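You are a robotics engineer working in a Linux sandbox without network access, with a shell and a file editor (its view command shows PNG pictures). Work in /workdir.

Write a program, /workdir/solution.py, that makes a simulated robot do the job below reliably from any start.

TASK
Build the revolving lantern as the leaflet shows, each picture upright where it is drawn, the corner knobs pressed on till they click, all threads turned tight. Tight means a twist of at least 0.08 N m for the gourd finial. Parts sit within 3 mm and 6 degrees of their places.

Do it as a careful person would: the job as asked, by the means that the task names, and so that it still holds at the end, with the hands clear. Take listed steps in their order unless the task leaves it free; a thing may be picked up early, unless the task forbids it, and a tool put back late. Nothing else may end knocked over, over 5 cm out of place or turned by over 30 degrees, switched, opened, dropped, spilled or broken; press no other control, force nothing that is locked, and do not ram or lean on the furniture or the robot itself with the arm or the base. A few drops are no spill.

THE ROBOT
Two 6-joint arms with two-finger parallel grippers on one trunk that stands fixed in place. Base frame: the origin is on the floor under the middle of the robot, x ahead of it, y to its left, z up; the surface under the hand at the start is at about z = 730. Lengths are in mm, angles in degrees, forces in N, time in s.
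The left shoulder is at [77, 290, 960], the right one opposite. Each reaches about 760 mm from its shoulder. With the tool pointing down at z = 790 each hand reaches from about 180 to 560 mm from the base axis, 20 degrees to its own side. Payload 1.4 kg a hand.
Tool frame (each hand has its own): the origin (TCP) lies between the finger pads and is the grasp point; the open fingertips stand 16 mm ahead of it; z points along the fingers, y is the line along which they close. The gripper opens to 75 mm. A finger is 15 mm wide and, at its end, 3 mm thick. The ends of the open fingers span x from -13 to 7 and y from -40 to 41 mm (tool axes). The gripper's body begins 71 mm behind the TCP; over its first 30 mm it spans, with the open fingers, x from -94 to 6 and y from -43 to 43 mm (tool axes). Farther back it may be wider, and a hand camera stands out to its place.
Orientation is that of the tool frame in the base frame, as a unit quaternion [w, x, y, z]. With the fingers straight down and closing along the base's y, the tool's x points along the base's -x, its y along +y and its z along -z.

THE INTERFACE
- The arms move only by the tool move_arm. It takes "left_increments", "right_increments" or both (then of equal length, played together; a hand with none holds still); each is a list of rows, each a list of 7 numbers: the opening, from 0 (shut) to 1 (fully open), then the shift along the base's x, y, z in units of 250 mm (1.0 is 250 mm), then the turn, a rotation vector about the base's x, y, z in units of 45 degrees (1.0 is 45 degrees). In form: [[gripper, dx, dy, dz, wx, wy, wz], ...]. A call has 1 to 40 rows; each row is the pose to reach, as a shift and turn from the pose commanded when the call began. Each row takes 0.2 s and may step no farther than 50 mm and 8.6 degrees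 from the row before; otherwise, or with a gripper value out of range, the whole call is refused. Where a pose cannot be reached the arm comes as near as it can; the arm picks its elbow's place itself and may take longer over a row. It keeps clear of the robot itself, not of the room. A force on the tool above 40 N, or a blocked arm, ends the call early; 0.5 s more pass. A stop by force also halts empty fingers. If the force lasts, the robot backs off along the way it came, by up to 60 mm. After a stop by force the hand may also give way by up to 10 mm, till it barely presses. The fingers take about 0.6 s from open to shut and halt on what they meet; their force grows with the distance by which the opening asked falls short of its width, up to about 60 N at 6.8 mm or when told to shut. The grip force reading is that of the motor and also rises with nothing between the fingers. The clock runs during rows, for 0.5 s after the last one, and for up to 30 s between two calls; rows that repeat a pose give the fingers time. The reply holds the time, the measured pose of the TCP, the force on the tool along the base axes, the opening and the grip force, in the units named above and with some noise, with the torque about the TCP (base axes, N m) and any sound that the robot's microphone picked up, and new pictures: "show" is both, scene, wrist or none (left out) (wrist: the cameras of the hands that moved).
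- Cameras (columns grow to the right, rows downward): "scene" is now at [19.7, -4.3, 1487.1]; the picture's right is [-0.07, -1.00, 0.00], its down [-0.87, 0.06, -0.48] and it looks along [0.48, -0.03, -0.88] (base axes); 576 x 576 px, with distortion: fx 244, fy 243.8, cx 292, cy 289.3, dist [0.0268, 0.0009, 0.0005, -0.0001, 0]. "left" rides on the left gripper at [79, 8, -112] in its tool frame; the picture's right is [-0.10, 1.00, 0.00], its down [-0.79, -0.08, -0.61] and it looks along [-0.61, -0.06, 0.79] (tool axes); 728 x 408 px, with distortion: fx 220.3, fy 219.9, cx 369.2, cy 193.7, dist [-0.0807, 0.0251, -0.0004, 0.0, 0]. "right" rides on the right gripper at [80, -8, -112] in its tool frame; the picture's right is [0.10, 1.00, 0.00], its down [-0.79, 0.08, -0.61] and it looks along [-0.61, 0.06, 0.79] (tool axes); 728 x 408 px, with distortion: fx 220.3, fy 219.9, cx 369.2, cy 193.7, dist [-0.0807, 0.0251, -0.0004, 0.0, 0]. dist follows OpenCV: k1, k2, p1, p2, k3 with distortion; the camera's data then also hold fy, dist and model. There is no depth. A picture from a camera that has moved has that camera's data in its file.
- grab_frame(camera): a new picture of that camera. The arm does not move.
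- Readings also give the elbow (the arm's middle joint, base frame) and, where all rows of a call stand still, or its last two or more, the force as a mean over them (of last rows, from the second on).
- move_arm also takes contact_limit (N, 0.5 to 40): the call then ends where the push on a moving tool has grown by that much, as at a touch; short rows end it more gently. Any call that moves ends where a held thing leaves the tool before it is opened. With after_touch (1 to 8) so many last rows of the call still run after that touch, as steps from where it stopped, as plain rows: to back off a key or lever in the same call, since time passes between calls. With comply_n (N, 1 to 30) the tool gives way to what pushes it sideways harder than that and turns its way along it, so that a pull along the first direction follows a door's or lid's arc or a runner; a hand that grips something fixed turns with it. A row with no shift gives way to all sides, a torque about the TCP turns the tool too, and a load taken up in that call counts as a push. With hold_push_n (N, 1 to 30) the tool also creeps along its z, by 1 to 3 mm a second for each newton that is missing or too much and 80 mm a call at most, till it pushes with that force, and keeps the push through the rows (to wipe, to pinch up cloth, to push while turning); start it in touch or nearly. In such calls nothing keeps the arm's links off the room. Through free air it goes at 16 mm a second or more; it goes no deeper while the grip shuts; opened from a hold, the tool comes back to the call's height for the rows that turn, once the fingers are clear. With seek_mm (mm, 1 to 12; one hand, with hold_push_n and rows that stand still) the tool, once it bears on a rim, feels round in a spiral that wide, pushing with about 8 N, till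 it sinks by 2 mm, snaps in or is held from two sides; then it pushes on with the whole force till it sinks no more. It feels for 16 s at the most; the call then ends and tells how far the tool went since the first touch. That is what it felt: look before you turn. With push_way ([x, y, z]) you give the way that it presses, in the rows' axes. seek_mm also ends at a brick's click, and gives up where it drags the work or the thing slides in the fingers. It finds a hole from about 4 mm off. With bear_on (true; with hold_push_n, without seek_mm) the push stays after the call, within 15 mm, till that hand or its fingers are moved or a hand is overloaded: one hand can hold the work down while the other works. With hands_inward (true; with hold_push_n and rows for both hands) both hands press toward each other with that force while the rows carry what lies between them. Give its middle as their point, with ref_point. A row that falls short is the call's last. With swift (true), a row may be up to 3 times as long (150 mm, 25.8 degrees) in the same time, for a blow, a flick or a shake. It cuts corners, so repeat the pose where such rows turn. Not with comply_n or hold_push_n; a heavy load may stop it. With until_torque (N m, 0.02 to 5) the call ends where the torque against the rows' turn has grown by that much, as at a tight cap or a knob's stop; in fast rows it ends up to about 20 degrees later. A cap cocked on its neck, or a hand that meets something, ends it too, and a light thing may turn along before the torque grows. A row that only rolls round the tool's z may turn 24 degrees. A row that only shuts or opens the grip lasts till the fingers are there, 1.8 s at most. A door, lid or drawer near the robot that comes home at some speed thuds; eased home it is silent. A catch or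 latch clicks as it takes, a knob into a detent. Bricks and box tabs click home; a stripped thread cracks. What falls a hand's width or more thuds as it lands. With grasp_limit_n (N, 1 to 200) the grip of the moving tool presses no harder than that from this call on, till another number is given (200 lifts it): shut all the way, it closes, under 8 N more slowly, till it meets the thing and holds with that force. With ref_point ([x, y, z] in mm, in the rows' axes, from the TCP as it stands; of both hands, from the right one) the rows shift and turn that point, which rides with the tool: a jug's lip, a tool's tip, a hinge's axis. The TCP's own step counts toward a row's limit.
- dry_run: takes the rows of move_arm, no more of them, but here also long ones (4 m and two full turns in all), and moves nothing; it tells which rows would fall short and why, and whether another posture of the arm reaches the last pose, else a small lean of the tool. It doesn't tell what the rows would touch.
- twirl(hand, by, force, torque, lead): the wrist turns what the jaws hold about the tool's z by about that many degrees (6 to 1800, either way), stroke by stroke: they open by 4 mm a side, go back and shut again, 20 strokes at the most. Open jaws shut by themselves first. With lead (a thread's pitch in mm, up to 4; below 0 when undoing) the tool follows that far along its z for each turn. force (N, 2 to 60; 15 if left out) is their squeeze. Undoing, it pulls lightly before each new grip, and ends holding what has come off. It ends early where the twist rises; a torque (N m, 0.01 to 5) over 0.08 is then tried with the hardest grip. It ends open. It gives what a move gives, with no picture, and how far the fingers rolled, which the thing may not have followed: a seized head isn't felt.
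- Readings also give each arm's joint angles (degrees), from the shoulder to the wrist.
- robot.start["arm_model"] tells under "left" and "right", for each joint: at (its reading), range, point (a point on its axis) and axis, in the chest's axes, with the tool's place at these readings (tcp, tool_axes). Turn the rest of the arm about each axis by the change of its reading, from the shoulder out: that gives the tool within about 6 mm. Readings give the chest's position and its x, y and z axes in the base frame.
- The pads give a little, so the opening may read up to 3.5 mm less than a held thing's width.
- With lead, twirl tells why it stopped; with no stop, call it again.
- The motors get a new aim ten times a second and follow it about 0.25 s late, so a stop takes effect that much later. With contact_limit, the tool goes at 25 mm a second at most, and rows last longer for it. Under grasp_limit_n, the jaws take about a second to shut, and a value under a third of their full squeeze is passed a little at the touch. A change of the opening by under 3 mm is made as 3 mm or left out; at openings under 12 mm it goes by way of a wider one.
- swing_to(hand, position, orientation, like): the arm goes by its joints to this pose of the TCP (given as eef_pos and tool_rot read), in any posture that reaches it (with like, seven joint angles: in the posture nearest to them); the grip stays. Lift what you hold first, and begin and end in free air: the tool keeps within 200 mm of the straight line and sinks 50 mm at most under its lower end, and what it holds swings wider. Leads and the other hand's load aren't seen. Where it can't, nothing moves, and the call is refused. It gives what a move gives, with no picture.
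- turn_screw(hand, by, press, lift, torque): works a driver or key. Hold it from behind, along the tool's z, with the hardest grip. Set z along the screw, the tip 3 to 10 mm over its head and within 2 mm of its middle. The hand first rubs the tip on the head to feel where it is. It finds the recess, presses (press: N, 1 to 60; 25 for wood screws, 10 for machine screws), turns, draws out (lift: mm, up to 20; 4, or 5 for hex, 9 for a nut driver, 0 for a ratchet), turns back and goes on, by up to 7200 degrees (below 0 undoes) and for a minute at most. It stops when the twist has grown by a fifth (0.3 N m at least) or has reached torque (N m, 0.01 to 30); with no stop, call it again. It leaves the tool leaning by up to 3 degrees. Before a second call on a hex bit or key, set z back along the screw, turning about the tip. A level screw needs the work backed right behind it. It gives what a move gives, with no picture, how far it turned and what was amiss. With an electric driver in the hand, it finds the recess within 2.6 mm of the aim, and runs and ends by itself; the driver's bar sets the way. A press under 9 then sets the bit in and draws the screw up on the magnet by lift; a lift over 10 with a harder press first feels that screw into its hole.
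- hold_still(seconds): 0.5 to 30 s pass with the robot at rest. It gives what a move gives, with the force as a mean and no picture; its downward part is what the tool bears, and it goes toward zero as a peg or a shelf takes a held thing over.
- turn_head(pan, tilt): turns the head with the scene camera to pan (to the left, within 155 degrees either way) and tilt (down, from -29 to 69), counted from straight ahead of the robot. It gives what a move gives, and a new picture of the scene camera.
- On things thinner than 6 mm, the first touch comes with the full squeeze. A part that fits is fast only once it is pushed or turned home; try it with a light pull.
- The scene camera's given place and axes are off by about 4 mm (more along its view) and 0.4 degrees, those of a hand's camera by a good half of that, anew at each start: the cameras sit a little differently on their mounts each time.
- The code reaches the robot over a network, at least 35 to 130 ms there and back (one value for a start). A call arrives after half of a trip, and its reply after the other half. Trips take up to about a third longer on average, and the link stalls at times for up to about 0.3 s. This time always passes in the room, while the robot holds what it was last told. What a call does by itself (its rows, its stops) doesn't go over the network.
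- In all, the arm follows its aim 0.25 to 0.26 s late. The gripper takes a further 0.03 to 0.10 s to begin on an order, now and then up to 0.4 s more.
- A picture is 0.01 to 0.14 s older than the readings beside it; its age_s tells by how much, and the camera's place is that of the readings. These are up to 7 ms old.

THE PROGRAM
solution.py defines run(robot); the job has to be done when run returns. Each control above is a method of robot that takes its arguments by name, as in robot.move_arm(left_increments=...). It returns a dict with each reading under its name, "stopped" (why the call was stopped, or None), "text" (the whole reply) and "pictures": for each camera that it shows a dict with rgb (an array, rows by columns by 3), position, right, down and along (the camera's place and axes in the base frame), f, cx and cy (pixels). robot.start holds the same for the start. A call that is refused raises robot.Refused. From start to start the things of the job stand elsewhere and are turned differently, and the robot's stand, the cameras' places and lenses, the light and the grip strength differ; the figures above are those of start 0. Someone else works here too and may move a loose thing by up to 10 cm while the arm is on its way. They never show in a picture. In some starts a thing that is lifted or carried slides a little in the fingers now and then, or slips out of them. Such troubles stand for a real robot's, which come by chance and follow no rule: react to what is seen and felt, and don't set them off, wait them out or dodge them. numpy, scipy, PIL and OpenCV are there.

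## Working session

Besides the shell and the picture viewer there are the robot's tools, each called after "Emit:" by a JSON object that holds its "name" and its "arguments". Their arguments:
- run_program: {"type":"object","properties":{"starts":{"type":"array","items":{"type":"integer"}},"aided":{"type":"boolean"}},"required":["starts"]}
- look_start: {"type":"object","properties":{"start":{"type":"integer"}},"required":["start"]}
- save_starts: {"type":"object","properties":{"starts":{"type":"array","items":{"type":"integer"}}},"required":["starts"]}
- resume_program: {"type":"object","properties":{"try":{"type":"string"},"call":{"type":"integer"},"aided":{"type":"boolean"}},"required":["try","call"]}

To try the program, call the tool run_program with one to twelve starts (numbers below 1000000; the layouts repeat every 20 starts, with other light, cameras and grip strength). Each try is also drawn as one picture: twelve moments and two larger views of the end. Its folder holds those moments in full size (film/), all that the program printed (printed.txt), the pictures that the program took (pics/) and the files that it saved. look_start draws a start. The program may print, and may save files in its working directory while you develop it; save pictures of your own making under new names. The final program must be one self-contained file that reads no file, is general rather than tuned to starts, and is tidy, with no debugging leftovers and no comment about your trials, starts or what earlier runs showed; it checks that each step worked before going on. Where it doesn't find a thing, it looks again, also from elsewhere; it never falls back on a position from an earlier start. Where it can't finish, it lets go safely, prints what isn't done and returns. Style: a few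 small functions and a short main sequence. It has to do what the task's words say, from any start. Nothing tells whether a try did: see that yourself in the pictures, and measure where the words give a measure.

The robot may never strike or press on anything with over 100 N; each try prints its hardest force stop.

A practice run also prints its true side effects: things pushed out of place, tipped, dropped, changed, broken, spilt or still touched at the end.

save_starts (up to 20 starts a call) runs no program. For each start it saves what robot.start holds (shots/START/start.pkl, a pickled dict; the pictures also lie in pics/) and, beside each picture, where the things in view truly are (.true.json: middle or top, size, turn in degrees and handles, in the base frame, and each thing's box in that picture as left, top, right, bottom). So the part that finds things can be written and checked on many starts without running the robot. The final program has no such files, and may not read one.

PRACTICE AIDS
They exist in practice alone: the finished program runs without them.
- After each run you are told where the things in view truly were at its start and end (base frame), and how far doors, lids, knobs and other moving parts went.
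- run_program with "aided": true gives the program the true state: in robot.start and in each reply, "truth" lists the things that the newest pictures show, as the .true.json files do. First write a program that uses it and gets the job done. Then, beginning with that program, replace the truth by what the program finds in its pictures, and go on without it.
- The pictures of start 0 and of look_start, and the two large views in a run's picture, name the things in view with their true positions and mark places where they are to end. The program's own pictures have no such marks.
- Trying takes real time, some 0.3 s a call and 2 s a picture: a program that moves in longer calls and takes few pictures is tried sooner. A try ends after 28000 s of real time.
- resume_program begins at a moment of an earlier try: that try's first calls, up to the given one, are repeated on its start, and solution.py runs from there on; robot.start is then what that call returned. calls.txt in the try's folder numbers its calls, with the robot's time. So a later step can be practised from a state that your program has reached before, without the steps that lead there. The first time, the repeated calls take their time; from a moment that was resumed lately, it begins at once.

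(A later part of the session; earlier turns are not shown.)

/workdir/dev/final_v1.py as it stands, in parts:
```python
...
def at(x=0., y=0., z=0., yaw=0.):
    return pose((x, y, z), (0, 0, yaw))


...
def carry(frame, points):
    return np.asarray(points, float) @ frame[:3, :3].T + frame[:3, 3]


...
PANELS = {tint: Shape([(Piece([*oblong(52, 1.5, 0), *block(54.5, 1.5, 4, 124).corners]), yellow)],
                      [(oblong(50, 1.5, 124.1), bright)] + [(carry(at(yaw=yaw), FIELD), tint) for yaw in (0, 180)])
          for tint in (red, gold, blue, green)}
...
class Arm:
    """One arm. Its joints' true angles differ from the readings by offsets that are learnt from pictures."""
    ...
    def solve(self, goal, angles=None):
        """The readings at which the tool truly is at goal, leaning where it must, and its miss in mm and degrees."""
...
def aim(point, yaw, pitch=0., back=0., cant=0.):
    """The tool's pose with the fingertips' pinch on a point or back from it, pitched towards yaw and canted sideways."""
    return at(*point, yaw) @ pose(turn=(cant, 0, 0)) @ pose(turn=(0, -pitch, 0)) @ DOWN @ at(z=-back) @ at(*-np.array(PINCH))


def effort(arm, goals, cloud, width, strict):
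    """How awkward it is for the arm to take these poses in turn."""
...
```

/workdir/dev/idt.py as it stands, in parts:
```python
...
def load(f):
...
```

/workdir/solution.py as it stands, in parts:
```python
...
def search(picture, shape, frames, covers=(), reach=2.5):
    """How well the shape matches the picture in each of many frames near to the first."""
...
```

Emit:
{"name": "run_program", "arguments": {"starts": [13,33,53,5,25,45,3,23,9,8,28,6], "aided": true}}

```text
start 13: the program ran to its end; ended at 677 s after 308 calls; force stops 0; side effects: none; picture: runs/046_start13/film.png
truly, at the start (base frame, mm): lantern base middle [519.0, 19.0, 742.0], turned -45.0 degrees; bamboo post middle [390.0, 302.0, 816.0], turned -92.0 degrees; bamboo post middle [460.0, 300.0, 816.0], turned -92.0 degrees; bamboo post middle [530.0, 298.0, 816.0], turned -92.0 degrees; bamboo post middle [600.0, 296.0, 816.0], turned -92.0 degrees; red star panel middle [462.0, 410.0, 798.0], turned -92.0 degrees; yellow carp panel middle [602.0, 406.0, 798.0], turned -92.0 degrees; blue moon panel middle [392.0, 412.0, 798.0], turned -92.0 degrees; green lotus panel middle [532.0, 408.0, 798.0], turned -92.0 degrees; tin candle middle [410.0, -190.0, 749.0], turned -90.0 degrees; tin candle middle [410.0, -265.0, 749.0], turned -90.0 degrees; lantern spindle middle [410.0, -330.0, 797.0], turned -90.0 degrees; paper shadow drum middle [620.0, -200.0, 768.0], turned -90.0 degrees; foil vane wheel middle [507.0, -200.0, 744.0], turned -90.0 degrees; lantern roof middle [583.0, -345.0, 751.0], turned -90.0 degrees; corner knob middle [389.0, 244.0, 747.0], turned -92.0 degrees
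truly, at the end (base frame, mm): lantern base middle [403.0, -44.0, 742.0], turned 81.0 degrees; bamboo post middle [453.0, -113.0, 822.0], turned 171.0 degrees; bamboo post middle [334.0, -94.0, 822.0], turned -100.0 degrees; bamboo post middle [471.0, 5.0, 822.0], turned -99.0 degrees; bamboo post middle [352.0, 25.0, 822.0], turned -99.0 degrees; red star panel middle [465.0, 410.0, 798.0], turned -92.0 degrees; yellow carp panel middle [412.0, 15.0, 816.0], turned 171.0 degrees; blue moon panel middle [343.0, -34.0, 816.0], turned 82.0 degrees; green lotus panel middle [531.0, 408.0, 798.0], turned -92.0 degrees; tin candle middle [410.0, -190.0, 749.0], turned -90.0 degrees; tin candle middle [410.0, -266.0, 749.0], turned -90.0 degrees; lantern spindle middle [410.0, -331.0, 797.0], turned -90.0 degrees; paper shadow drum middle [620.0, -200.0, 768.0], turned -90.0 degrees; foil vane wheel middle [507.0, -200.0, 744.0], turned -90.0 degrees; lantern roof middle [583.0, -345.0, 751.0], turned -90.0 degrees; corner knob middle [389.0, 244.0, 747.0], turned -92.0 degrees

start 33: the program ran to its end; ended at 662 s after 312 calls; force stops 0; side effects: none; picture: runs/046_start33/film.png
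truly, at the start (base frame, mm): lantern base middle [519.0, 19.0, 742.0], turned -45.0 degrees; bamboo post middle [390.0, 302.0, 816.0], turned -92.0 degrees; bamboo post middle [460.0, 300.0, 816.0], turned -92.0 degrees; bamboo post middle [530.0, 298.0, 816.0], turned -92.0 degrees; bamboo post middle [600.0, 296.0, 816.0], turned -92.0 degrees; red star panel middle [462.0, 410.0, 798.0], turned -92.0 degrees; yellow carp panel middle [602.0, 406.0, 798.0], turned -92.0 degrees; blue moon panel middle [392.0, 412.0, 798.0], turned -92.0 degrees; green lotus panel middle [532.0, 408.0, 798.0], turned -92.0 degrees; tin candle middle [410.0, -190.0, 749.0], turned -90.0 degrees; tin candle middle [410.0, -265.0, 749.0], turned -90.0 degrees; lantern spindle middle [410.0, -330.0, 797.0], turned -90.0 degrees; paper shadow drum middle [620.0, -200.0, 768.0], turned -90.0 degrees; foil vane wheel middle [507.0, -200.0, 744.0], turned -90.0 degrees; lantern roof middle [583.0, -345.0, 751.0], turned -90.0 degrees; corner knob middle [389.0, 244.0, 747.0], turned -92.0 degrees
truly, at the end (base frame, mm): lantern base middle [412.0, -40.0, 742.0], turned 81.0 degrees; bamboo post middle [462.0, -109.0, 822.0], turned 171.0 degrees; bamboo post middle [343.0, -90.0, 822.0], turned -99.0 degrees; bamboo post middle [481.0, 9.0, 822.0], turned -99.0 degrees; bamboo post middle [362.0, 29.0, 822.0], turned -99.0 degrees; red star panel middle [465.0, 410.0, 798.0], turned -92.0 degrees; yellow carp panel middle [422.0, 19.0, 816.0], turned 170.0 degrees; blue moon panel middle [353.0, -31.0, 816.0], turned 81.0 degrees; green lotus panel middle [531.0, 408.0, 798.0], turned -92.0 degrees; tin candle middle [410.0, -190.0, 749.0], turned -90.0 degrees; tin candle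 middle [410.0, -265.0, 749.0], turned -90.0 degrees; lantern spindle middle [410.0, -330.0, 797.0], turned -90.0 degrees; paper shadow drum middle [620.0, -200.0, 768.0], turned -90.0 degrees; foil vane wheel middle [507.0, -200.0, 744.0], turned -90.0 degrees; lantern roof middle [583.0, -345.0, 751.0], turned -90.0 degrees; corner knob middle [389.0, 244.0, 747.0], turned -92.0 degrees

start 53: the program ran to its end; ended at 851 s after 439 calls; force stops 0; side effects: none; picture: runs/046_start53/film.png
truly, at the start (base frame, mm): lantern base middle [519.0, 19.0, 742.0], turned -45.0 degrees; bamboo post middle [390.0, 302.0, 816.0], turned -92.0 degrees; bamboo post middle [460.0, 300.0, 816.0], turned -92.0 degrees; bamboo post middle [530.0, 298.0, 816.0], turned -92.0 degrees; bamboo post middle [600.0, 296.0, 816.0], turned -92.0 degrees; red star panel middle [462.0, 410.0, 798.0], turned -92.0 degrees; yellow carp panel middle [602.0, 406.0, 798.0], turned -92.0 degrees; blue moon panel middle [392.0, 412.0, 798.0], turned -92.0 degrees; green lotus panel middle [532.0, 408.0, 798.0], turned -92.0 degrees; tin candle middle [410.0, -190.0, 749.0], turned -90.0 degrees; tin candle middle [410.0, -265.0, 749.0], turned -90.0 degrees; lantern spindle middle [410.0, -330.0, 797.0], turned -90.0 degrees; paper shadow drum middle [620.0, -200.0, 768.0], turned -90.0 degrees; foil vane wheel middle [507.0, -200.0, 744.0], turned -90.0 degrees; lantern roof middle [583.0, -345.0, 751.0], turned -90.0 degrees; corner knob middle [389.0, 244.0, 747.0], turned -92.0 degrees
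truly, at the end (base frame, mm): lantern base middle [395.0, -44.0, 742.0], turned 81.0 degrees; bamboo post middle [445.0, -113.0, 822.0], turned 172.0 degrees; bamboo post middle [327.0, -95.0, 822.0], turned 171.0 degrees; bamboo post middle [463.0, 5.0, 822.0], turned -99.0 degrees; bamboo post middle [344.0, 24.0, 822.0], turned -99.0 degrees; red star panel middle [464.0, 411.0, 798.0], turned -92.0 degrees; yellow carp panel middle [599.0, 416.0, 754.0], turned -93.0 degrees; blue moon panel middle [336.0, -35.0, 816.0], turned 82.0 degrees; green lotus panel middle [530.0, 409.0, 798.0], turned -91.0 degrees; tin candle middle [410.0, -190.0, 749.0], turned -90.0 degrees; tin candle middle [410.0, -265.0, 749.0], turned -90.0 degrees; lantern spindle middle [410.0, -330.0, 797.0], turned -90.0 degrees; paper shadow drum middle [620.0, -200.0, 768.0], turned -90.0 degrees; foil vane wheel middle [507.0, -200.0, 744.0], turned -90.0 degrees; lantern roof middle [583.0, -345.0, 751.0], turned -90.0 degrees; corner knob middle [389.0, 245.0, 747.0], turned -92.0 degrees
<run_path>.Trouble: the carp panel cannot be fitted (no carp panel is to be seen)

start 5: the program ran to its end; ended at 1150 s after 504 calls; force stops 0; side effects: none; picture: runs/046_start5/film.png
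truly, at the start (base frame, mm): lantern base middle [566.0, -80.0, 742.0], turned 65.0 degrees; bamboo post middle [397.0, 213.0, 816.0], turned -91.0 degrees; bamboo post middle [467.0, 212.0, 816.0], turned -91.0 degrees; bamboo post middle [537.0, 212.0, 816.0], turned -91.0 degrees; bamboo post middle [607.0, 211.0, 816.0], turned -91.0 degrees; red star panel middle [466.0, 323.0, 798.0], turned -91.0 degrees; yellow carp panel middle [606.0, 321.0, 798.0], turned -91.0 degrees; blue moon panel middle [396.0, 323.0, 798.0], turned -91.0 degrees; green lotus panel middle [536.0, 322.0, 798.0], turned -91.0 degrees; tin candle middle [410.0, -311.0, 749.0], turned -90.0 degrees; tin candle middle [410.0, -386.0, 749.0], turned -90.0 degrees; lantern spindle middle [410.0, -451.0, 797.0], turned -90.0 degrees; paper shadow drum middle [620.0, -321.0, 768.0], turned -90.0 degrees; foil vane wheel middle [507.0, -321.0, 744.0], turned -90.0 degrees; lantern roof middle [583.0, -466.0, 751.0], turned -90.0 degrees; corner knob middle [396.0, 155.0, 747.0], turned -91.0 degrees
truly, at the end (base frame, mm): lantern base middle [384.0, -56.0, 742.0], turned 83.0 degrees; bamboo post middle [437.0, -123.0, 822.0], turned -96.0 degrees; bamboo post middle [318.0, -109.0, 822.0], turned 173.0 degrees; bamboo post middle [534.0, -14.0, 748.0], turned -97.0 degrees; bamboo post middle [332.0, 10.0, 822.0], turned -99.0 degrees; red star panel middle [465.0, 323.0, 798.0], turned -90.0 degrees; yellow carp panel middle [565.0, 314.0, 782.0], turned 0.0 degrees; blue moon panel middle [325.0, -50.0, 816.0], turned 83.0 degrees; green lotus panel middle [534.0, 323.0, 798.0], turned -90.0 degrees; tin candle middle [410.0, -311.0, 749.0], turned -90.0 degrees; tin candle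 middle [410.0, -386.0, 749.0], turned -90.0 degrees; lantern spindle middle [410.0, -451.0, 797.0], turned -90.0 degrees; paper shadow drum middle [620.0, -321.0, 768.0], turned -90.0 degrees; foil vane wheel middle [507.0, -321.0, 744.0], turned -90.0 degrees; lantern roof middle [583.0, -466.0, 751.0], turned -90.0 degrees; corner knob middle [396.0, 156.0, 747.0], turned -90.0 degrees
ath>.Trouble: the carp panel cannot be fitted (the carp panel has not settled in its seat)

start 25: the program ran to its end; ended at 631 s after 287 calls; force stops 0; side effects: none; picture: runs/046_start25/film.png
truly, at the start (base frame, mm): lantern base middle [566.0, -79.0, 742.0], turned 66.0 degrees; bamboo post middle [397.0, 213.0, 816.0], turned -91.0 degrees; bamboo post middle [467.0, 213.0, 816.0], turned -91.0 degrees; bamboo post middle [537.0, 212.0, 816.0], turned -91.0 degrees; bamboo post middle [607.0, 211.0, 816.0], turned -91.0 degrees; red star panel middle [466.0, 323.0, 798.0], turned -91.0 degrees; yellow carp panel middle [606.0, 321.0, 798.0], turned -91.0 degrees; blue moon panel middle [396.0, 323.0, 798.0], turned -91.0 degrees; green lotus panel middle [536.0, 322.0, 798.0], turned -91.0 degrees; tin candle middle [410.0, -311.0, 749.0], turned -90.0 degrees; tin candle middle [410.0, -386.0, 749.0], turned -90.0 degrees; lantern spindle middle [410.0, -451.0, 797.0], turned -90.0 degrees; paper shadow drum middle [620.0, -321.0, 768.0], turned -90.0 degrees; foil vane wheel middle [507.0, -321.0, 744.0], turned -90.0 degrees; lantern roof middle [583.0, -466.0, 751.0], turned -90.0 degrees; corner knob middle [396.0, 155.0, 747.0], turned -91.0 degrees
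truly, at the end (base frame, mm): lantern base middle [381.0, -70.0, 742.0], turned 83.0 degrees; bamboo post middle [433.0, -137.0, 822.0], turned -97.0 degrees; bamboo post middle [313.0, -122.0, 822.0], turned 173.0 degrees; bamboo post middle [448.0, -18.0, 822.0], turned -97.0 degrees; bamboo post middle [328.0, -2.0, 822.0], turned -97.0 degrees; red star panel middle [470.0, 321.0, 798.0], turned -91.0 degrees; yellow carp panel middle [388.0, -11.0, 816.0], turned 172.0 degrees; blue moon panel middle [321.0, -63.0, 816.0], turned 83.0 degrees; green lotus panel middle [540.0, 320.0, 798.0], turned -91.0 degrees; tin candle middle [410.0, -311.0, 749.0], turned -90.0 degrees; tin candle middle [410.0, -386.0, 749.0], turned -90.0 degrees; lantern spindle middle [410.0, -451.0, 797.0], turned -90.0 degrees; paper shadow drum middle [620.0, -321.0, 768.0], turned -90.0 degrees; foil vane wheel middle [507.0, -321.0, 744.0], turned -90.0 degrees; lantern roof middle [583.0, -466.0, 751.0], turned -90.0 degrees; corner knob middle [396.0, 155.0, 747.0], turned -91.0 degrees

start 45: the program ran to its end; ended at 620 s after 289 calls; force stops 0; side effects: none; picture: runs/046_start45/film.png
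truly, at the start (base frame, mm): lantern base middle [566.0, -80.0, 742.0], turned 65.0 degrees; bamboo post middle [397.0, 213.0, 816.0], turned -91.0 degrees; bamboo post middle [467.0, 212.0, 816.0], turned -91.0 degrees; bamboo post middle [537.0, 212.0, 816.0], turned -91.0 degrees; bamboo post middle [607.0, 211.0, 816.0], turned -91.0 degrees; red star panel middle [466.0, 323.0, 798.0], turned -91.0 degrees; yellow carp panel middle [606.0, 321.0, 798.0], turned -91.0 degrees; blue moon panel middle [396.0, 323.0, 798.0], turned -91.0 degrees; green lotus panel middle [536.0, 322.0, 798.0], turned -91.0 degrees; tin candle middle [410.0, -311.0, 749.0], turned -90.0 degrees; tin candle middle [410.0, -386.0, 749.0], turned -90.0 degrees; lantern spindle middle [410.0, -451.0, 797.0], turned -90.0 degrees; paper shadow drum middle [620.0, -321.0, 768.0], turned -90.0 degrees; foil vane wheel middle [507.0, -321.0, 744.0], turned -90.0 degrees; lantern roof middle [583.0, -466.0, 751.0], turned -90.0 degrees; corner knob middle [396.0, 155.0, 747.0], turned -91.0 degrees
truly, at the end (base frame, mm): lantern base middle [384.0, -49.0, 742.0], turned 83.0 degrees; bamboo post middle [437.0, -116.0, 822.0], turned -97.0 degrees; bamboo post middle [317.0, -102.0, 822.0], turned 173.0 degrees; bamboo post middle [451.0, 3.0, 822.0], turned -97.0 degrees; bamboo post middle [331.0, 17.0, 822.0], turned -97.0 degrees; red star panel middle [465.0, 322.0, 798.0], turned -91.0 degrees; yellow carp panel middle [392.0, 10.0, 816.0], turned 173.0 degrees; blue moon panel middle [325.0, -42.0, 816.0], turned 84.0 degrees; green lotus panel middle [535.0, 322.0, 798.0], turned -91.0 degrees; tin candle middle [410.0, -311.0, 749.0], turned -90.0 degrees; tin candle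 middle [410.0, -386.0, 749.0], turned -90.0 degrees; lantern spindle middle [410.0, -451.0, 797.0], turned -90.0 degrees; paper shadow drum middle [620.0, -321.0, 768.0], turned -90.0 degrees; foil vane wheel middle [507.0, -321.0, 744.0], turned -90.0 degrees; lantern roof middle [583.0, -466.0, 751.0], turned -90.0 degrees; corner knob middle [396.0, 155.0, 747.0], turned -91.0 degrees

start 3: the program ran to its end; ended at 591 s after 279 calls; force stops 0; side effects: none; picture: runs/046_start3/film.png
truly, at the start (base frame, mm): lantern base middle [521.0, -14.0, 742.0], turned 98.0 degrees; bamboo post middle [357.0, 218.0, 816.0], turned -91.0 degrees; bamboo post middle [427.0, 216.0, 816.0], turned -91.0 degrees; bamboo post middle [497.0, 214.0, 816.0], turned -91.0 degrees; bamboo post middle [567.0, 212.0, 816.0], turned -91.0 degrees; red star panel middle [427.0, 326.0, 798.0], turned -91.0 degrees; yellow carp panel middle [567.0, 322.0, 798.0], turned -91.0 degrees; blue moon panel middle [357.0, 328.0, 798.0], turned -91.0 degrees; green lotus panel middle [497.0, 324.0, 798.0], turned -91.0 degrees; tin candle middle [360.0, -290.0, 749.0], turned -90.0 degrees; tin candle middle [360.0, -365.0, 749.0], turned -90.0 degrees; lantern spindle middle [360.0, -430.0, 797.0], turned -90.0 degrees; paper shadow drum middle [570.0, -300.0, 768.0], turned -90.0 degrees; foil vane wheel middle [457.0, -300.0, 744.0], turned -90.0 degrees; lantern roof middle [533.0, -445.0, 751.0], turned -90.0 degrees; corner knob middle [355.0, 160.0, 747.0], turned -91.0 degrees
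truly, at the end (base frame, mm): lantern base middle [342.0, -64.0, 742.0], turned 82.0 degrees; bamboo post middle [393.0, -132.0, 822.0], turned -8.0 degrees; bamboo post middle [274.0, -115.0, 822.0], turned 172.0 degrees; bamboo post middle [409.0, -12.0, 822.0], turned -100.0 degrees; bamboo post middle [291.0, 5.0, 822.0], turned -98.0 degrees; red star panel middle [427.0, 326.0, 798.0], turned -91.0 degrees; yellow carp panel middle [350.0, -4.0, 816.0], turned 172.0 degrees; blue moon panel middle [282.0, -56.0, 816.0], turned 83.0 degrees; green lotus panel middle [497.0, 324.0, 798.0], turned -91.0 degrees; tin candle middle [360.0, -290.0, 749.0], turned -90.0 degrees; tin candle middle [360.0, -365.0, 749.0], turned -90.0 degrees; lantern spindle middle [360.0, -430.0, 797.0], turned -90.0 degrees; paper shadow drum middle [570.0, -300.0, 768.0], turned -90.0 degrees; foil vane wheel middle [457.0, -300.0, 744.0], turned -90.0 degrees; lantern roof middle [533.0, -445.0, 751.0], turned -90.0 degrees; corner knob middle [355.0, 160.0, 747.0], turned -91.0 degrees

start 23: the program ran to its end; ended at 646 s after 304 calls; force stops 0; side effects: none; picture: runs/046_start23/film.png
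truly, at the start (base frame, mm): lantern base middle [521.0, -14.0, 742.0], turned 98.0 degrees; bamboo post middle [357.0, 218.0, 816.0], turned -91.0 degrees; bamboo post middle [427.0, 216.0, 816.0], turned -91.0 degrees; bamboo post middle [497.0, 214.0, 816.0], turned -91.0 degrees; bamboo post middle [567.0, 212.0, 816.0], turned -91.0 degrees; red star panel middle [427.0, 326.0, 798.0], turned -91.0 degrees; yellow carp panel middle [567.0, 322.0, 798.0], turned -91.0 degrees; blue moon panel middle [357.0, 328.0, 798.0], turned -91.0 degrees; green lotus panel middle [497.0, 324.0, 798.0], turned -91.0 degrees; tin candle middle [360.0, -290.0, 749.0], turned -90.0 degrees; tin candle middle [360.0, -365.0, 749.0], turned -90.0 degrees; lantern spindle middle [360.0, -430.0, 797.0], turned -90.0 degrees; paper shadow drum middle [570.0, -300.0, 768.0], turned -90.0 degrees; foil vane wheel middle [457.0, -300.0, 744.0], turned -90.0 degrees; lantern roof middle [533.0, -445.0, 751.0], turned -90.0 degrees; corner knob middle [355.0, 160.0, 747.0], turned -91.0 degrees
truly, at the end (base frame, mm): lantern base middle [346.0, -60.0, 742.0], turned 83.0 degrees; bamboo post middle [398.0, -126.0, 822.0], turned -96.0 degrees; bamboo post middle [279.0, -112.0, 822.0], turned 174.0 degrees; bamboo post middle [412.0, -7.0, 822.0], turned -97.0 degrees; bamboo post middle [293.0, 7.0, 822.0], turned -97.0 degrees; red star panel middle [427.0, 326.0, 798.0], turned -91.0 degrees; yellow carp panel middle [352.0, 0.0, 816.0], turned 173.0 degrees; blue moon panel middle [286.0, -53.0, 816.0], turned 84.0 degrees; green lotus panel middle [497.0, 324.0, 798.0], turned -91.0 degrees; tin candle middle [360.0, -290.0, 749.0], turned -90.0 degrees; tin candle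 middle [360.0, -365.0, 749.0], turned -90.0 degrees; lantern spindle middle [360.0, -430.0, 797.0], turned -90.0 degrees; paper shadow drum middle [570.0, -300.0, 768.0], turned -90.0 degrees; foil vane wheel middle [457.0, -300.0, 744.0], turned -90.0 degrees; lantern roof middle [533.0, -445.0, 751.0], turned -90.0 degrees; corner knob middle [355.0, 160.0, 747.0], turned -91.0 degrees

start 9: the program ran to its end; ended at 627 s after 285 calls; force stops 0; side effects: none; picture: runs/046_start9/film.png
truly, at the start (base frame, mm): lantern base middle [508.0, -109.0, 742.0], turned -15.0 degrees; bamboo post middle [356.0, 141.0, 816.0], turned -88.0 degrees; bamboo post middle [426.0, 143.0, 816.0], turned -88.0 degrees; bamboo post middle [496.0, 146.0, 816.0], turned -88.0 degrees; bamboo post middle [566.0, 149.0, 816.0], turned -88.0 degrees; red star panel middle [420.0, 253.0, 798.0], turned -88.0 degrees; yellow carp panel middle [560.0, 258.0, 798.0], turned -88.0 degrees; blue moon panel middle [350.0, 250.0, 798.0], turned -88.0 degrees; green lotus panel middle [490.0, 256.0, 798.0], turned -88.0 degrees; tin candle middle [354.0, -335.0, 749.0], turned -88.0 degrees; tin candle middle [356.0, -410.0, 749.0], turned -88.0 degrees; lantern spindle middle [358.0, -475.0, 797.0], turned -88.0 degrees; paper shadow drum middle [564.0, -338.0, 768.0], turned -88.0 degrees; foil vane wheel middle [451.0, -342.0, 744.0], turned -88.0 degrees; lantern roof middle [532.0, -484.0, 751.0], turned -88.0 degrees; corner knob middle [358.0, 83.0, 747.0], turned -88.0 degrees
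truly, at the end (base frame, mm): lantern base middle [349.0, -61.0, 742.0], turned 84.0 degrees; bamboo post middle [402.0, -126.0, 822.0], turned 174.0 degrees; bamboo post middle [283.0, -114.0, 822.0], turned 174.0 degrees; bamboo post middle [415.0, -7.0, 822.0], turned -96.0 degrees; bamboo post middle [295.0, 5.0, 822.0], turned 174.0 degrees; red star panel middle [420.0, 253.0, 798.0], turned -88.0 degrees; yellow carp panel middle [355.0, -1.0, 816.0], turned -6.0 degrees; blue moon panel middle [289.0, -55.0, 816.0], turned -95.0 degrees; green lotus panel middle [490.0, 256.0, 798.0], turned -88.0 degrees; tin candle middle [354.0, -335.0, 749.0], turned -88.0 degrees; tin candle middle [356.0, -410.0, 749.0], turned -88.0 degrees; lantern spindle middle [358.0, -475.0, 797.0], turned -88.0 degrees; paper shadow drum middle [564.0, -338.0, 768.0], turned -88.0 degrees; foil vane wheel middle [451.0, -342.0, 744.0], turned -88.0 degrees; lantern roof middle [532.0, -484.0, 751.0], turned -88.0 degrees; corner knob middle [358.0, 83.0, 747.0], turned -88.0 degrees

start 8: the program ran to its end; ended at 658 s after 331 calls; force stops 0; side effects: none; picture: runs/046_start8/film.png
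truly, at the start (base frame, mm): lantern base middle [340.0, -148.0, 742.0], turned 18.0 degrees; bamboo post middle [197.0, 145.0, 816.0], turned -90.0 degrees; bamboo post middle [267.0, 145.0, 816.0], turned -90.0 degrees; bamboo post middle [337.0, 145.0, 816.0], turned -90.0 degrees; bamboo post middle [407.0, 145.0, 816.0], turned -90.0 degrees; red star panel middle [265.0, 255.0, 798.0], turned -90.0 degrees; yellow carp panel middle [405.0, 255.0, 798.0], turned -90.0 degrees; blue moon panel middle [195.0, 255.0, 798.0], turned -90.0 degrees; green lotus panel middle [335.0, 255.0, 798.0], turned -90.0 degrees; tin candle middle [207.0, -347.0, 749.0], turned -90.0 degrees; tin candle middle [207.0, -422.0, 749.0], turned -90.0 degrees; paper shadow drum middle [417.0, -356.0, 768.0], turned -90.0 degrees; foil vane wheel middle [304.0, -356.0, 744.0], turned -90.0 degrees; lantern roof middle [380.0, -501.0, 751.0], turned -90.0 degrees; corner knob middle [197.0, 87.0, 747.0], turned -90.0 degrees; corner knob middle [267.0, 87.0, 747.0], turned -90.0 degrees
truly, at the end (base frame, mm): lantern base middle [350.0, -63.0, 742.0], turned 83.0 degrees; bamboo post middle [403.0, -130.0, 822.0], turned -97.0 degrees; bamboo post middle [284.0, -115.0, 822.0], turned -100.0 degrees; bamboo post middle [417.0, -11.0, 822.0], turned -96.0 degrees; bamboo post middle [298.0, 4.0, 822.0], turned -99.0 degrees; red star panel middle [266.0, 258.0, 798.0], turned -89.0 degrees; yellow carp panel middle [358.0, -4.0, 816.0], turned -6.0 degrees; blue moon panel middle [291.0, -56.0, 816.0], turned 83.0 degrees; green lotus panel middle [336.0, 260.0, 798.0], turned -89.0 degrees; tin candle middle [207.0, -347.0, 749.0], turned -90.0 degrees; tin candle middle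 [207.0, -422.0, 749.0], turned -90.0 degrees; lantern spindle middle [207.0, -487.0, 797.0], turned -90.0 degrees; paper shadow drum middle [417.0, -356.0, 768.0], turned -90.0 degrees; foil vane wheel middle [304.0, -356.0, 744.0], turned -90.0 degrees; lantern roof middle [380.0, -501.0, 751.0], turned -90.0 degrees; corner knob middle [198.0, 89.0, 747.0], turned -89.0 degrees

start 28: the program ran to its end; ended at 627 s after 298 calls; force stops 0; side effects: none; picture: runs/046_start28/film.png
truly, at the start (base frame, mm): lantern base middle [340.0, -148.0, 742.0], turned 18.0 degrees; bamboo post middle [197.0, 145.0, 816.0], turned -90.0 degrees; bamboo post middle [267.0, 145.0, 816.0], turned -90.0 degrees; bamboo post middle [337.0, 145.0, 816.0], turned -90.0 degrees; bamboo post middle [407.0, 145.0, 816.0], turned -90.0 degrees; red star panel middle [265.0, 255.0, 798.0], turned -90.0 degrees; yellow carp panel middle [405.0, 255.0, 798.0], turned -90.0 degrees; blue moon panel middle [195.0, 255.0, 798.0], turned -90.0 degrees; green lotus panel middle [335.0, 255.0, 798.0], turned -90.0 degrees; tin candle middle [207.0, -347.0, 749.0], turned -90.0 degrees; tin candle middle [207.0, -422.0, 749.0], turned -90.0 degrees; lantern spindle middle [207.0, -487.0, 797.0], turned -90.0 degrees; paper shadow drum middle [417.0, -356.0, 768.0], turned -90.0 degrees; foil vane wheel middle [304.0, -356.0, 744.0], turned -90.0 degrees; lantern roof middle [380.0, -501.0, 751.0], turned -90.0 degrees; corner knob middle [197.0, 87.0, 747.0], turned -90.0 degrees
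truly, at the end (base frame, mm): lantern base middle [348.0, -58.0, 742.0], turned 84.0 degrees; bamboo post middle [401.0, -125.0, 822.0], turned -97.0 degrees; bamboo post middle [282.0, -112.0, 822.0], turned -97.0 degrees; bamboo post middle [415.0, -6.0, 822.0], turned -96.0 degrees; bamboo post middle [295.0, 8.0, 822.0], turned -97.0 degrees; red star panel middle [265.0, 253.0, 798.0], turned -90.0 degrees; yellow carp panel middle [355.0, 0.0, 816.0], turned -6.0 degrees; blue moon panel middle [289.0, -52.0, 816.0], turned 84.0 degrees; green lotus panel middle [331.0, 254.0, 798.0], turned -90.0 degrees; tin candle middle [207.0, -347.0, 749.0], turned -90.0 degrees; tin candle middle [207.0, -422.0, 749.0], turned -90.0 degrees; lantern spindle middle [207.0, -487.0, 797.0], turned -90.0 degrees; paper shadow drum middle [417.0, -356.0, 768.0], turned -90.0 degrees; foil vane wheel middle [304.0, -356.0, 744.0], turned -90.0 degrees; lantern roof middle [380.0, -501.0, 751.0], turned -90.0 degrees; corner knob middle [196.0, 84.0, 747.0], turned -90.0 degrees

start 6: the program ran to its end; ended at 645 s after 314 calls; force stops 0; side effects: none; picture: runs/046_start6/film.png
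truly, at the start (base frame, mm): lantern base middle [259.0, -152.0, 742.0], turned -154.0 degrees; bamboo post middle [206.0, 156.0, 816.0], turned -88.0 degrees; bamboo post middle [276.0, 158.0, 816.0], turned -88.0 degrees; bamboo post middle [346.0, 161.0, 816.0], turned -88.0 degrees; bamboo post middle [416.0, 163.0, 816.0], turned -88.0 degrees; red star panel middle [270.0, 268.0, 798.0], turned -88.0 degrees; yellow carp panel middle [410.0, 273.0, 798.0], turned -88.0 degrees; blue moon panel middle [200.0, 266.0, 798.0], turned -88.0 degrees; green lotus panel middle [340.0, 270.0, 798.0], turned -88.0 degrees; tin candle middle [210.0, -340.0, 749.0], turned -90.0 degrees; tin candle middle [210.0, -415.0, 749.0], turned -90.0 degrees; paper shadow drum middle [420.0, -350.0, 768.0], turned -90.0 degrees; foil vane wheel middle [307.0, -350.0, 744.0], turned -90.0 degrees; lantern roof middle [383.0, -495.0, 751.0], turned -90.0 degrees; corner knob middle [208.0, 98.0, 747.0], turned -88.0 degrees; corner knob middle [278.0, 100.0, 747.0], turned -88.0 degrees
truly, at the end (base frame, mm): lantern base middle [341.0, -65.0, 742.0], turned 83.0 degrees; bamboo post middle [393.0, -131.0, 822.0], turned -97.0 degrees; bamboo post middle [274.0, -117.0, 822.0], turned 173.0 degrees; bamboo post middle [407.0, -12.0, 822.0], turned -99.0 degrees; bamboo post middle [288.0, 2.0, 822.0], turned -97.0 degrees; red star panel middle [271.0, 268.0, 798.0], turned -88.0 degrees; yellow carp panel middle [348.0, -5.0, 816.0], turned -7.0 degrees; blue moon panel middle [281.0, -58.0, 816.0], turned -96.0 degrees; green lotus panel middle [341.0, 271.0, 798.0], turned -88.0 degrees; tin candle middle [210.0, -340.0, 749.0], turned -90.0 degrees; tin candle middle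 [210.0, -415.0, 749.0], turned -90.0 degrees; lantern spindle middle [210.0, -480.0, 797.0], turned -90.0 degrees; paper shadow drum middle [420.0, -350.0, 768.0], turned -90.0 degrees; foil vane wheel middle [307.0, -350.0, 744.0], turned -90.0 degrees; lantern roof middle [383.0, -495.0, 751.0], turned -90.0 degrees; corner knob middle [208.0, 98.0, 747.0], turned -88.0 degrees
```

```bash
cd /workdir; cp dev/final_v1.py solution.py; cat > dev/tray.py <<'E'
import pickle,glob,numpy as np,re,sys
for d in sorted(glob.glob(f'/workdir/runs/{sys.argv[1]}_start*')):
    T=pickle.load(open(d+'/truth.pkl','rb')); L=open(d+'/log.txt').read().split('\n'); print(d[14:])
    first={}
    def tray(c):
        out=[]
        for call,t,tr in T:
            for x in tr:
                if x['name'] in('red star panel','green lotus panel'):
                    first.setdefault(x['name'],np.array(x['centre']))
                    if c<=call<=c+2 and len(out)<1: out.append(np.array(x['centre'])-first[x['name']])
        return out[0] if out else ''
    step=''
    for l in L:
        if '=====' in l: step=l.split('===== ')[1]
        if 'TROUBLE' in l or 'Traceback' in l: print('   ',l[:150])
        if 'panel' in step:
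            if ' plan ' in l: cant=l.split()[-1]
            if cant!='0' if ' plan ' in l or '=====' not in l else 0:
                if re.search(r'\] (first|back|gripped|lifted|over|STUCK)',l): print('   ',step[:4],'c'+cant,l[:90],tray(int(l[1:].split('|')[0])))
        else: cant='0'
E
python3 dev/tray.py 046
```

```text
046_start13
    carp c7 [278|604] first 3.6 7.6 [1.19 3.09 0.66] [0. 0. 0.]
    carp c7 [280|606] back 8 [0. 0. 0.]
    carp c7 [281|606] gripped carp panel 3.2 7.1 [1.3  3.99 1.18] [0. 0. 0.]
    carp c7 [282|609] lifted 3.1 [ 1.14 -2.09 24.55] [3. 0. 0.]
    carp c7 [287|621] over [  5.21   2.3  156.69] [3. 0. 0.]
046_start23
    [17|39] TROUBLE the base is not where it was
046_start25
    carp c14 [257|556] first 4.8 15.4 [-1.53  5.42 -1.05] [0. 0. 0.]
    carp c14 [259|558] back 8 [0. 0. 0.]
    carp c14 [260|558] gripped carp panel 5.2 10.9 [-2.38  5.41 -1.49] [0. 0. 0.]
    carp c14 [261|562] lifted 2.8 [-2.52  1.58 17.99] [ 4. -2.  0.]
    carp c14 [266|574] over [  4.29   0.96 160.15] [ 4. -2.  0.]
046_start28
    moon c14 [239|486] first 2.9 25.9 [  1.39 -11.67  -2.14] [ 1. -1.  0.]
    moon c14 [241|488] back 8 [ 1. -1.  0.]
    moon c14 [242|488] gripped moon panel 2.9 25.3 [  0.82 -12.17  -2.69] [ 1. -1.  0.]
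    moon c14 [243|491] lifted 2.6 [ 1.11 -0.66 25.84] [ 0. -2.  0.]
    moon c14 [251|509] over [  1.64   2.32 160.83] [ 0. -2.  0.]
046_start3
046_start33
    carp c7 [285|598] first 2.7 25.3 [1.84 5.33 1.68] [4. 0. 0.]
    carp c7 [287|600] back 8 [4. 0. 0.]
    carp c7 [288|600] gripped carp panel 2.7 25.1 [1.39 5.78 2.04] [4. 0. 0.]
    carp c7 [289|603] lifted 2.6 [-1.05 -1.1  21.48] [3. 0. 0.]
    carp c7 [294|615] over [  3.83   1.01 160.  ] [3. 0. 0.]
046_start45
    carp c14 [259|547] first 3.3 51.1 [-2.01 10.67 -0.94] [0. 0. 0.]
    carp c14 [261|550] back 8 [0. 0. 0.]
    carp c14 [262|550] gripped carp panel 4.3 12.0 [-3.64  7.45 -1.88] [0. 0. 0.]
    carp c14 [263|552] lifted 3.4 [-9.94  1.44  6.01] [ 0. -1.  0.]
    carp c14 [268|564] over [  1.77   4.19 156.29] [-1. -1.  0.]
046_start5
    carp c14 [259|558] first 4.3 46.1 [-0.81  6.85 -1.38] [0. 0. 0.]
    carp c14 [261|560] back 4 [0. 0. 0.]
    carp c14 [262|560] gripped carp panel 5.6 6.7 [0.43 6.27 2.8 ] [0. 0. 0.]
    [263|562] TROUBLE left arm stopped: stopped in row 8 (left hand): the held thing left the tool; the commanded pose is now the measured one
    carp c14 [268|577] over [ -1.82  -5.52 158.55] [-1.  0.  0.]
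    [310|682] TROUBLE the carp panel has not settled in its seat
    carp c14 [316|694] over [ -2.94   0.2  151.31] [-1.  0.  0.]
    [347|768] TROUBLE the carp panel has not settled in its seat
    carp c14 [353|780] over [ -0.54  -0.17 154.53] [-1.  0.  0.]
    [383|851] TROUBLE the carp panel has not settled in its seat
    carp c14 [389|863] over [  0.96   2.58 156.85] [-1.  0.  0.]
    [422|944] TROUBLE the carp panel has not settled in its seat
    carp c14 [428|956] over [ -0.69  -0.57 154.52] [-1.  0.  0.]
    [461|1036] TROUBLE the carp panel has not settled in its seat
    carp c14 [467|1049] over [ -0.72  -1.37 155.26] [-1.  0.  0.]
    [498|1127] TROUBLE the carp panel has not settled in its seat
    [504|1150] Traceback (most recent call last):
046_start53
    carp c14 [262|574] first 5.5 7.4 [ 1.05  3.62 -1.27] [0. 0. 0.]
    carp c14 [264|576] back 8 [0. 0. 0.]
    carp c14 [265|576] gripped carp panel 5.8 8.7 [ 0.78  3.49 -0.85] [0. 0. 0.]
    [266|579] TROUBLE left arm stopped: stopped in row 10 (left hand): the held thing left the tool; the commanded pose is now the measured one
    [298|627] TROUBLE no carp panel is to be seen
    [326|671] TROUBLE no carp panel is to be seen
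    [354|714] TROUBLE no carp panel is to be seen
    [382|758] TROUBLE no carp panel is to be seen
    [410|800] TROUBLE no carp panel is to be seen
    [438|844] TROUBLE no carp panel is to be seen
    [439|851] Traceback (most recent call last):
046_start6
    moon c14 [258|517] first 2.8 23.5 [-0.4  12.7  -1.92] [3. 1. 0.]
    moon c14 [260|519] back 4 [2. 1. 0.]
    moon c14 [261|519] gripped moon panel 2.8 22.7 [-1.39 12.42 -2.45] [2. 1. 0.]
    moon c14 [262|522] lifted 2.4 [ 0.64  0.7  26.6 ] [1. 0. 0.]
    moon c14 [267|532] over [ -1.31   1.06 159.6 ] [1. 0. 0.]
046_start8
    moon c14 [266|512] first 2.9 25.4 [  1.5  -11.22  -2.83] [ 1. -1.  0.]
    moon c14 [268|514] back 8 [ 1. -1.  0.]
    moon c14 [269|514] gripped moon panel 2.7 24.6 [  0.47 -11.62  -4.01] [ 1. -1.  0.]
    moon c14 [270|517] lifted 2.6 [-0.18 -1.02 26.82] [ 0. -1.  0.]
    moon c14 [278|534] over [  1.81   2.18 160.72] [ 0. -1.  0.]
046_start9
```

```bash
cd /workdir/dev; rm -r src; cp -r src_v1 src; sed -n '/===== carp/,/has not settled/p' ../runs/046_start5/log.txt | cut -c1-170 | sed -n '8,40p'; cat > t60.py <<'E'
import sys,pickle,json,numpy as np,glob,itertools
import final_v1 as m
np.set_printoptions(precision=0,suppress=True,linewidth=200)
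class R: pass
for s0 in range(20):
    R.start=pickle.load(open(f'/workdir/shots/{s0}/start.pkl','rb')); arm=m.Arm(R,'left'); truth={}
    for f in glob.glob(f'/workdir/shots/{s0}/pics/*.true.json'):
        d=json.load(open(f));d=d if isinstance(d,list) else d.get('things') or d.get('truth')
        for t in d:
            if 'panel' in t['name']: truth[t['name'].split()[1]]=m.at(*t['centre'][:2],736,t['yaw'])
    order=['moon','carp','star','lotus']
    for i,n in enumerate(order):
        if n not in truth: continue
        cloud=np.vstack([np.zeros((1,3))]+[m.carry(truth[o],m.PANELS[m.red].cloud) for o in order[i+1:] if o in truth]); out=[]
        if 290<truth[n][0,3]<520: continue
        for c in (0,3.5,7,10.5,14):
            best=(1e9,)
            for sg,yaw,p,al in itertools.product({c,-c},(0,180),(37,44,30,50,57,23),(0,12,-20)):
                g=truth[n]@m.at(yaw=yaw)@m.aim((al,0,113),0,p,cant=sg)
                e=m.effort(arm,[g,m.at(z=25)@g],cloud,28,15)
                if e<best[0]: best=(e,p,al,arm.solve(g)[0][2])
            out.append(f'c{c}: {best[0]:.0f} p{best[1]} a{best[2]} e{best[3]:.0f}')
            if best[0]<8: break
        print(s0,n,truth[n][:2,3],' | '.join(out),flush=True)
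E
timeout 400 python3 t60.py
```

```text
[257|552]    stoop [-1.88  1.76  1.99 -5.15 -1.41 -1.8 ] [-0.32  0.18  0.06 -0.26 -0.28 -0.45] [-0.29  0.68  1.46 -0.98 -0.61 -0.44] [  2.47  58.    49.26  61.64 121.32  
[257|552] settle [-0.05 -2.27  2.06]
[258|556]    stoop [-1.88  1.76  1.99 -5.15 -1.41 -1.8 ] [-0.06 -0.3   0.74 -0.69 -0.17 -0.15] [-0.4   0.75  1.48 -1.08 -0.71 -0.65] [  2.47  58.    49.26  61.64 121.32  
[258|556] settle [-0.11 -0.07  0.65]
[259|558] first 4.3 46.1 [-0.81  6.85 -1.38]
[261|560] back 4
[262|560] gripped carp panel 5.6 6.7 [0.43 6.27 2.8 ]
[263|562]    TEXT move_arm stopped in row 8 (left hand): the held thing left the tool; the commanded pose is now the measured one
[263|562] TROUBLE left arm stopped: stopped in row 8 (left hand): the held thing left the tool; the commanded pose is now the measured one
[265|568] lookout 0.06 54 True [ -48.33 -146.77  129.33]
[265|568] swing left [132.4   10.54] 2 11 1061 27
[267|577] learn left slip 0.12 [ 0.24  0.61 -0.01  0.1  -0.17 -0.15] 0.12 [-0.24  0.68 -0.21 -3.61 -1.59  3.26  0.48 -0.56 -0.98]
[267|577] learn left slip 0.46 [ -0.59   0.3   -2.81   0.24 -17.19  -0.02] 0.36 [-0.24  0.68 -0.21 -3.61 -1.59  3.26  0.48 -0.56 -0.98]
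[267|577] learn left site 0.82 [383.29 -56.72  -7.28] 0.82 [-0.25  0.7  -0.29 -3.55 -1.63  3.31  0.52 -0.51 -1.33]
[268|577] learn right site 0.66 [388.42 -57.56  -7.53] 0.66 [-0.04  0.58  0.53  0.14  1.57 -0.54 -0.04  4.3  -0.79]
[268|577] learn left slip 0.47 [ 6.41 -0.01 -0.12 -0.07 -8.35  0.49] -1.98 [-0.25  0.7  -0.23 -3.6  -1.63  3.29  0.49 -0.57 -1.24]
[268|577] learn left slip 0.47 [ 5.73  0.18  4.78  0.13 -8.87  0.43] -0.0 [-0.25  0.71 -0.25 -3.6  -1.64  3.3   0.49 -0.57 -1.31]
[268|577] over [ -1.82  -5.52 158.55]
[269|584]    stoop [-0.96  0.93  4.63 -4.43 -2.06 -1.26] [-0.33  0.8  -1.1   0.44  0.56  0.47] [-0.31  0.65  1.61 -1.74 -0.59 -0.78] [ 43.77  29.95  62.49  66.12 108.07  
[269|584] lower [  0   0 133] lag [-4.86 -1.53  0.45] [-0.21  0.22 -0.97] [-1.1, -0.8, 2.8]
[270|584] learn left slip 0.24 [ 0.56  0.93  0.36  0.06  0.27 -0.2 ] 0.24 [-0.25  0.7  -0.29 -3.55 -1.63  3.31  0.52 -0.51 -1.33]
[270|584] learn left slip 0.2 [ 1.37  0.71  1.15  0.06 -1.17 -0.16] 0.2 [-0.25  0.7  -0.29 -3.55 -1.63  3.31  0.52 -0.51 -1.33]
[270|584] learn left site 0.46 [385.1  -56.43  -6.45] 0.46 [-0.25  0.71 -0.32 -3.52 -1.63  3.3   0.57 -0.47 -1.49]
[271|584] learn right site 0.19 [390.51 -59.89  -7.27] 0.19 [-0.04  0.59  0.52  0.15  1.56 -0.55 -0.03  4.3  -0.8 ]
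[271|584] hover False [ -6.75  -1.11 133.24]
[272|590]    stoop [-0.96  0.91  4.67 -4.45 -2.05 -1.27] [-0.06  0.43 -0.49  1.19 -0.25 -0.12] [-0.43  1.17  0.81 -1.54 -0.28 -0.55] [ 43.25  30.39  62.01  66.34 108.24  
[272|590] lower [  0   0 133] lag [ 4.26 -3.35  2.07] [-0.67 -0.97  0.13] [-0.6, -1.3, 3.2]
[273|590] learn left slip 0.26 [-0.88 -0.06 -1.06 -0.01 -1.    0.01] 0.26 [-0.25  0.71 -0.32 -3.52 -1.63  3.3   0.57 -0.47 -1.49]
[273|590] learn left slip 0.33 [ 2.85  1.36  7.47  0.24 -0.72 -0.31] 0.31 [-0.25  0.71 -0.32 -3.52 -1.63  3.3   0.57 -0.47 -1.49]
[273|590] learn left site 0.82 [382.96 -55.99  -7.57] 0.82 [-0.25  0.71 -0.27 -3.56 -1.61  3.3   0.57 -0.53 -1.32]
[274|590] learn right site 0.68 [388.34 -57.43  -7.63] 0.68 [-0.04  0.58  0.53  0.14  1.57 -0.54 -0.04  4.3  -0.79]
[274|590] learn left slip 0.04 [-0.04 -0.06  3.01  0.07  0.41 -0.02] 0.04 [-0.25  0.72 -0.27 -3.58 -1.62  3.3   0.56 -0.56 -1.36]
[274|590] learn left slip 0.03 [ 5.94 -0.36  2.23 -0.04 -8.69  0.03] -0.37 [-0.26  0.72 -0.25 -3.6  -1.62  3.29  0.55 -0.58 -1.27]
0 moon [251. 326.] c0: 11 p23 a0 e139 | c3.5: 5 p23 a0 e136
1 moon [255. 305.] c0: 9 p23 a-20 e138 | c3.5: 5 p23 a-20 e135
3 carp [567. 322.] c0: 67 p30 a12 e35 | c3.5: 11 p23 a12 e49 | c7: 3 p23 a12 e59
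5 carp [606. 321.] c0: 423 p57 a12 e22 | c3.5: 230 p30 a12 e22 | c7: 124 p23 a12 e23 | c10.5: 20 p23 a12 e43 | c14: 4 p23 a12 e55
5 lotus [536. 322.] c0: 3 p23 a12 e58
6 moon [200. 266.] c0: 81 p23 a12 e148 | c3.5: 55 p23 a12 e145 | c7: 34 p23 a12 e143 | c10.5: 19 p23 a12 e141 | c14: 10 p23 a12 e139
6 star [270. 268.] c0: 4 p23 a12 e136
7 carp [548. 226.] c0: 4 p44 a12 e55
8 moon [195. 255.] c0: 92 p23 a12 e148 | c3.5: 63 p23 a12 e145 | c7: 40 p23 a12 e143 | c10.5: 24 p23 a12 e141 | c14: 12 p23 a12 e139
8 star [265. 255.] c0: 6 p23 a12 e136
9 carp [560. 258.] c0: 20 p37 a12 e45 | c3.5: 4 p37 a12 e55
12 moon [236. 289.] c0: 24 p23 a-20 e141 | c3.5: 12 p23 a-20 e139 | c7: 6 p23 a-20 e136
13 carp [602. 406.] c0: 168 p57 a12 e22 | c3.5: 84 p57 a12 e28 | c7: 18 p57 a12 e43 | c10.5: 4 p50 a12 e53
13 lotus [532. 408.] c0: 3 p23 a12 e59
14 moon [251. 293.] c0: 12 p23 a0 e140 | c3.5: 6 p23 a0 e137
16 moon [253. 310.] c0: 10 p23 a-20 e139 | c3.5: 5 p23 a-20 e136
17 moon [290. 400.] c0: 2 p23 a12 e133
18 carp [564. 339.] c0: 42 p30 a12 e40 | c3.5: 6 p30 a12 e52
```

```bash
cd /workdir/dev; diff -r src src_v1 && echo src=v1; cmp final_v1.py ../solution.py && echo solution=v1; ls ../runs | tail -3; grep -h 'left the tool' ../runs/0[34]*/log.txt | grep TEXT | cut -c1-160; cat xdrop.py
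```

```text
src=v1
solution=v1
046_start6
046_start8
046_start9
[20|52]    TEXT move_arm stopped in row 4 (right hand): the held thing left the tool; the commanded pose is now the measured one
[42|107]    TEXT move_arm stopped in row 4 (right hand): the held thing left the tool; the commanded pose is now the measured one
[882|1910]    TEXT move_arm stops so far: 1 | stopped in row 4 (right hand): the held thing left the tool; the commanded pose is now the measured one
[137|257]    TEXT move_arm stopped in row 6 (right hand): the held thing left the tool; the commanded pose is now the measured one
[20|46]    TEXT move_arm stopped in row 17 (right hand): the held thing left the tool; the commanded pose is now the measured one
[492|1072]    TEXT move_arm stopped in row 6 (right hand): the held thing left the tool; the commanded pose is now the measured one
[583|1230]    TEXT move_arm stopped in row 5 (right hand): the held thing left the tool; the commanded pose is now the measured one
[312|688]    TEXT move_arm stopped in row 7 (left hand): the held thing left the tool; the commanded pose is now the measured one
[263|562]    TEXT move_arm stopped in row 8 (left hand): the held thing left the tool; the commanded pose is now the measured one
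[266|579]    TEXT move_arm stopped in row 10 (left hand): the held thing left the tool; the commanded pose is now the measured one

_DONE = set(); _MODE = [0]
def insert(bench, arm, part, seat, skip):
    kind = part.kind
    if kind.name in _DONE:
        log('RECOVERED', kind.name, part.frame[:3, 3]); put_back(bench, arm, part); return
    _DONE.add(kind.name); s = Setting(bench, part, seat); robot = arm.robot
    if _MODE[0] == 0:
        class Slip:
            Refused = robot.Refused
            def __getattr__(self, n): return getattr(robot, n)
            def move_arm(self, **k):
                key = arm.side + '_increments'; rows = k[key][:8]
                for row in rows[3:]: row[0] = min(1., (kind.width + 25) / 75)
                r = robot.move_arm(**{key: rows}); r['stopped'] = 'test drop'; return r
        arm.robot = Slip()
        try: bench.swing(arm, arm.solve(s.goal(kind.depth + kind.skirt + 30))[0])
        finally: arm.robot = robot; arm.opening = kind.width + 25
    else:
        side = np.sign(arm.pivots[0, 1]); n = len(_DONE)
        place = arm.site()[:2, 3] + ((-40, 60, -125, -70)[n % 4], side * (135, 135, 60, 135)[n % 4])
        frame = part.frame.copy(); frame[:3, 3] = *place, TABLE + 8
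        bench.swing(arm, arm.solve(at(z=30) @ frame @ inv(part.held))[0]); arm.move(frame @ inv(part.held), 6); arm.grip(kind.opening)
        log('PLACED', kind.name, place); raise Trouble('test drop')
FASTEN.clear()
def release(bench, arm, part, seat): bench.loose.append(part)
_fb = Bench.find_base; _FB = []
def _find_base(self):
    _FB.append(1)
    if len(_FB) < 3: raise Trouble('test head')
    return _fb(self)
Bench.find_base = _find_base
def run(robot):
    bench = Bench(robot); set_base(bench); bench.survey([n for n, _ in STEPS])
    x = min(p.frame[0, 3] for p in bench.loose if p.kind.name == 'candle'); _MODE[0] = int(x > 335); log('MODE', _MODE)
    for name in (('candle', 'finial', 'knob', 'drum', 'wheel'), ('candle', 'finial', 'drum'))[_MODE[0]]:
        steps = sorted(STEPS, key=lambda s: s[0] != name); keep = bench.lantern
        try: install(bench, steps)
        except Trouble as t: log('FAILED', t)
        bench.lantern = keep; bench.survey([n for n, _ in STEPS]) if name == 'never' else None
    bench.park()
```

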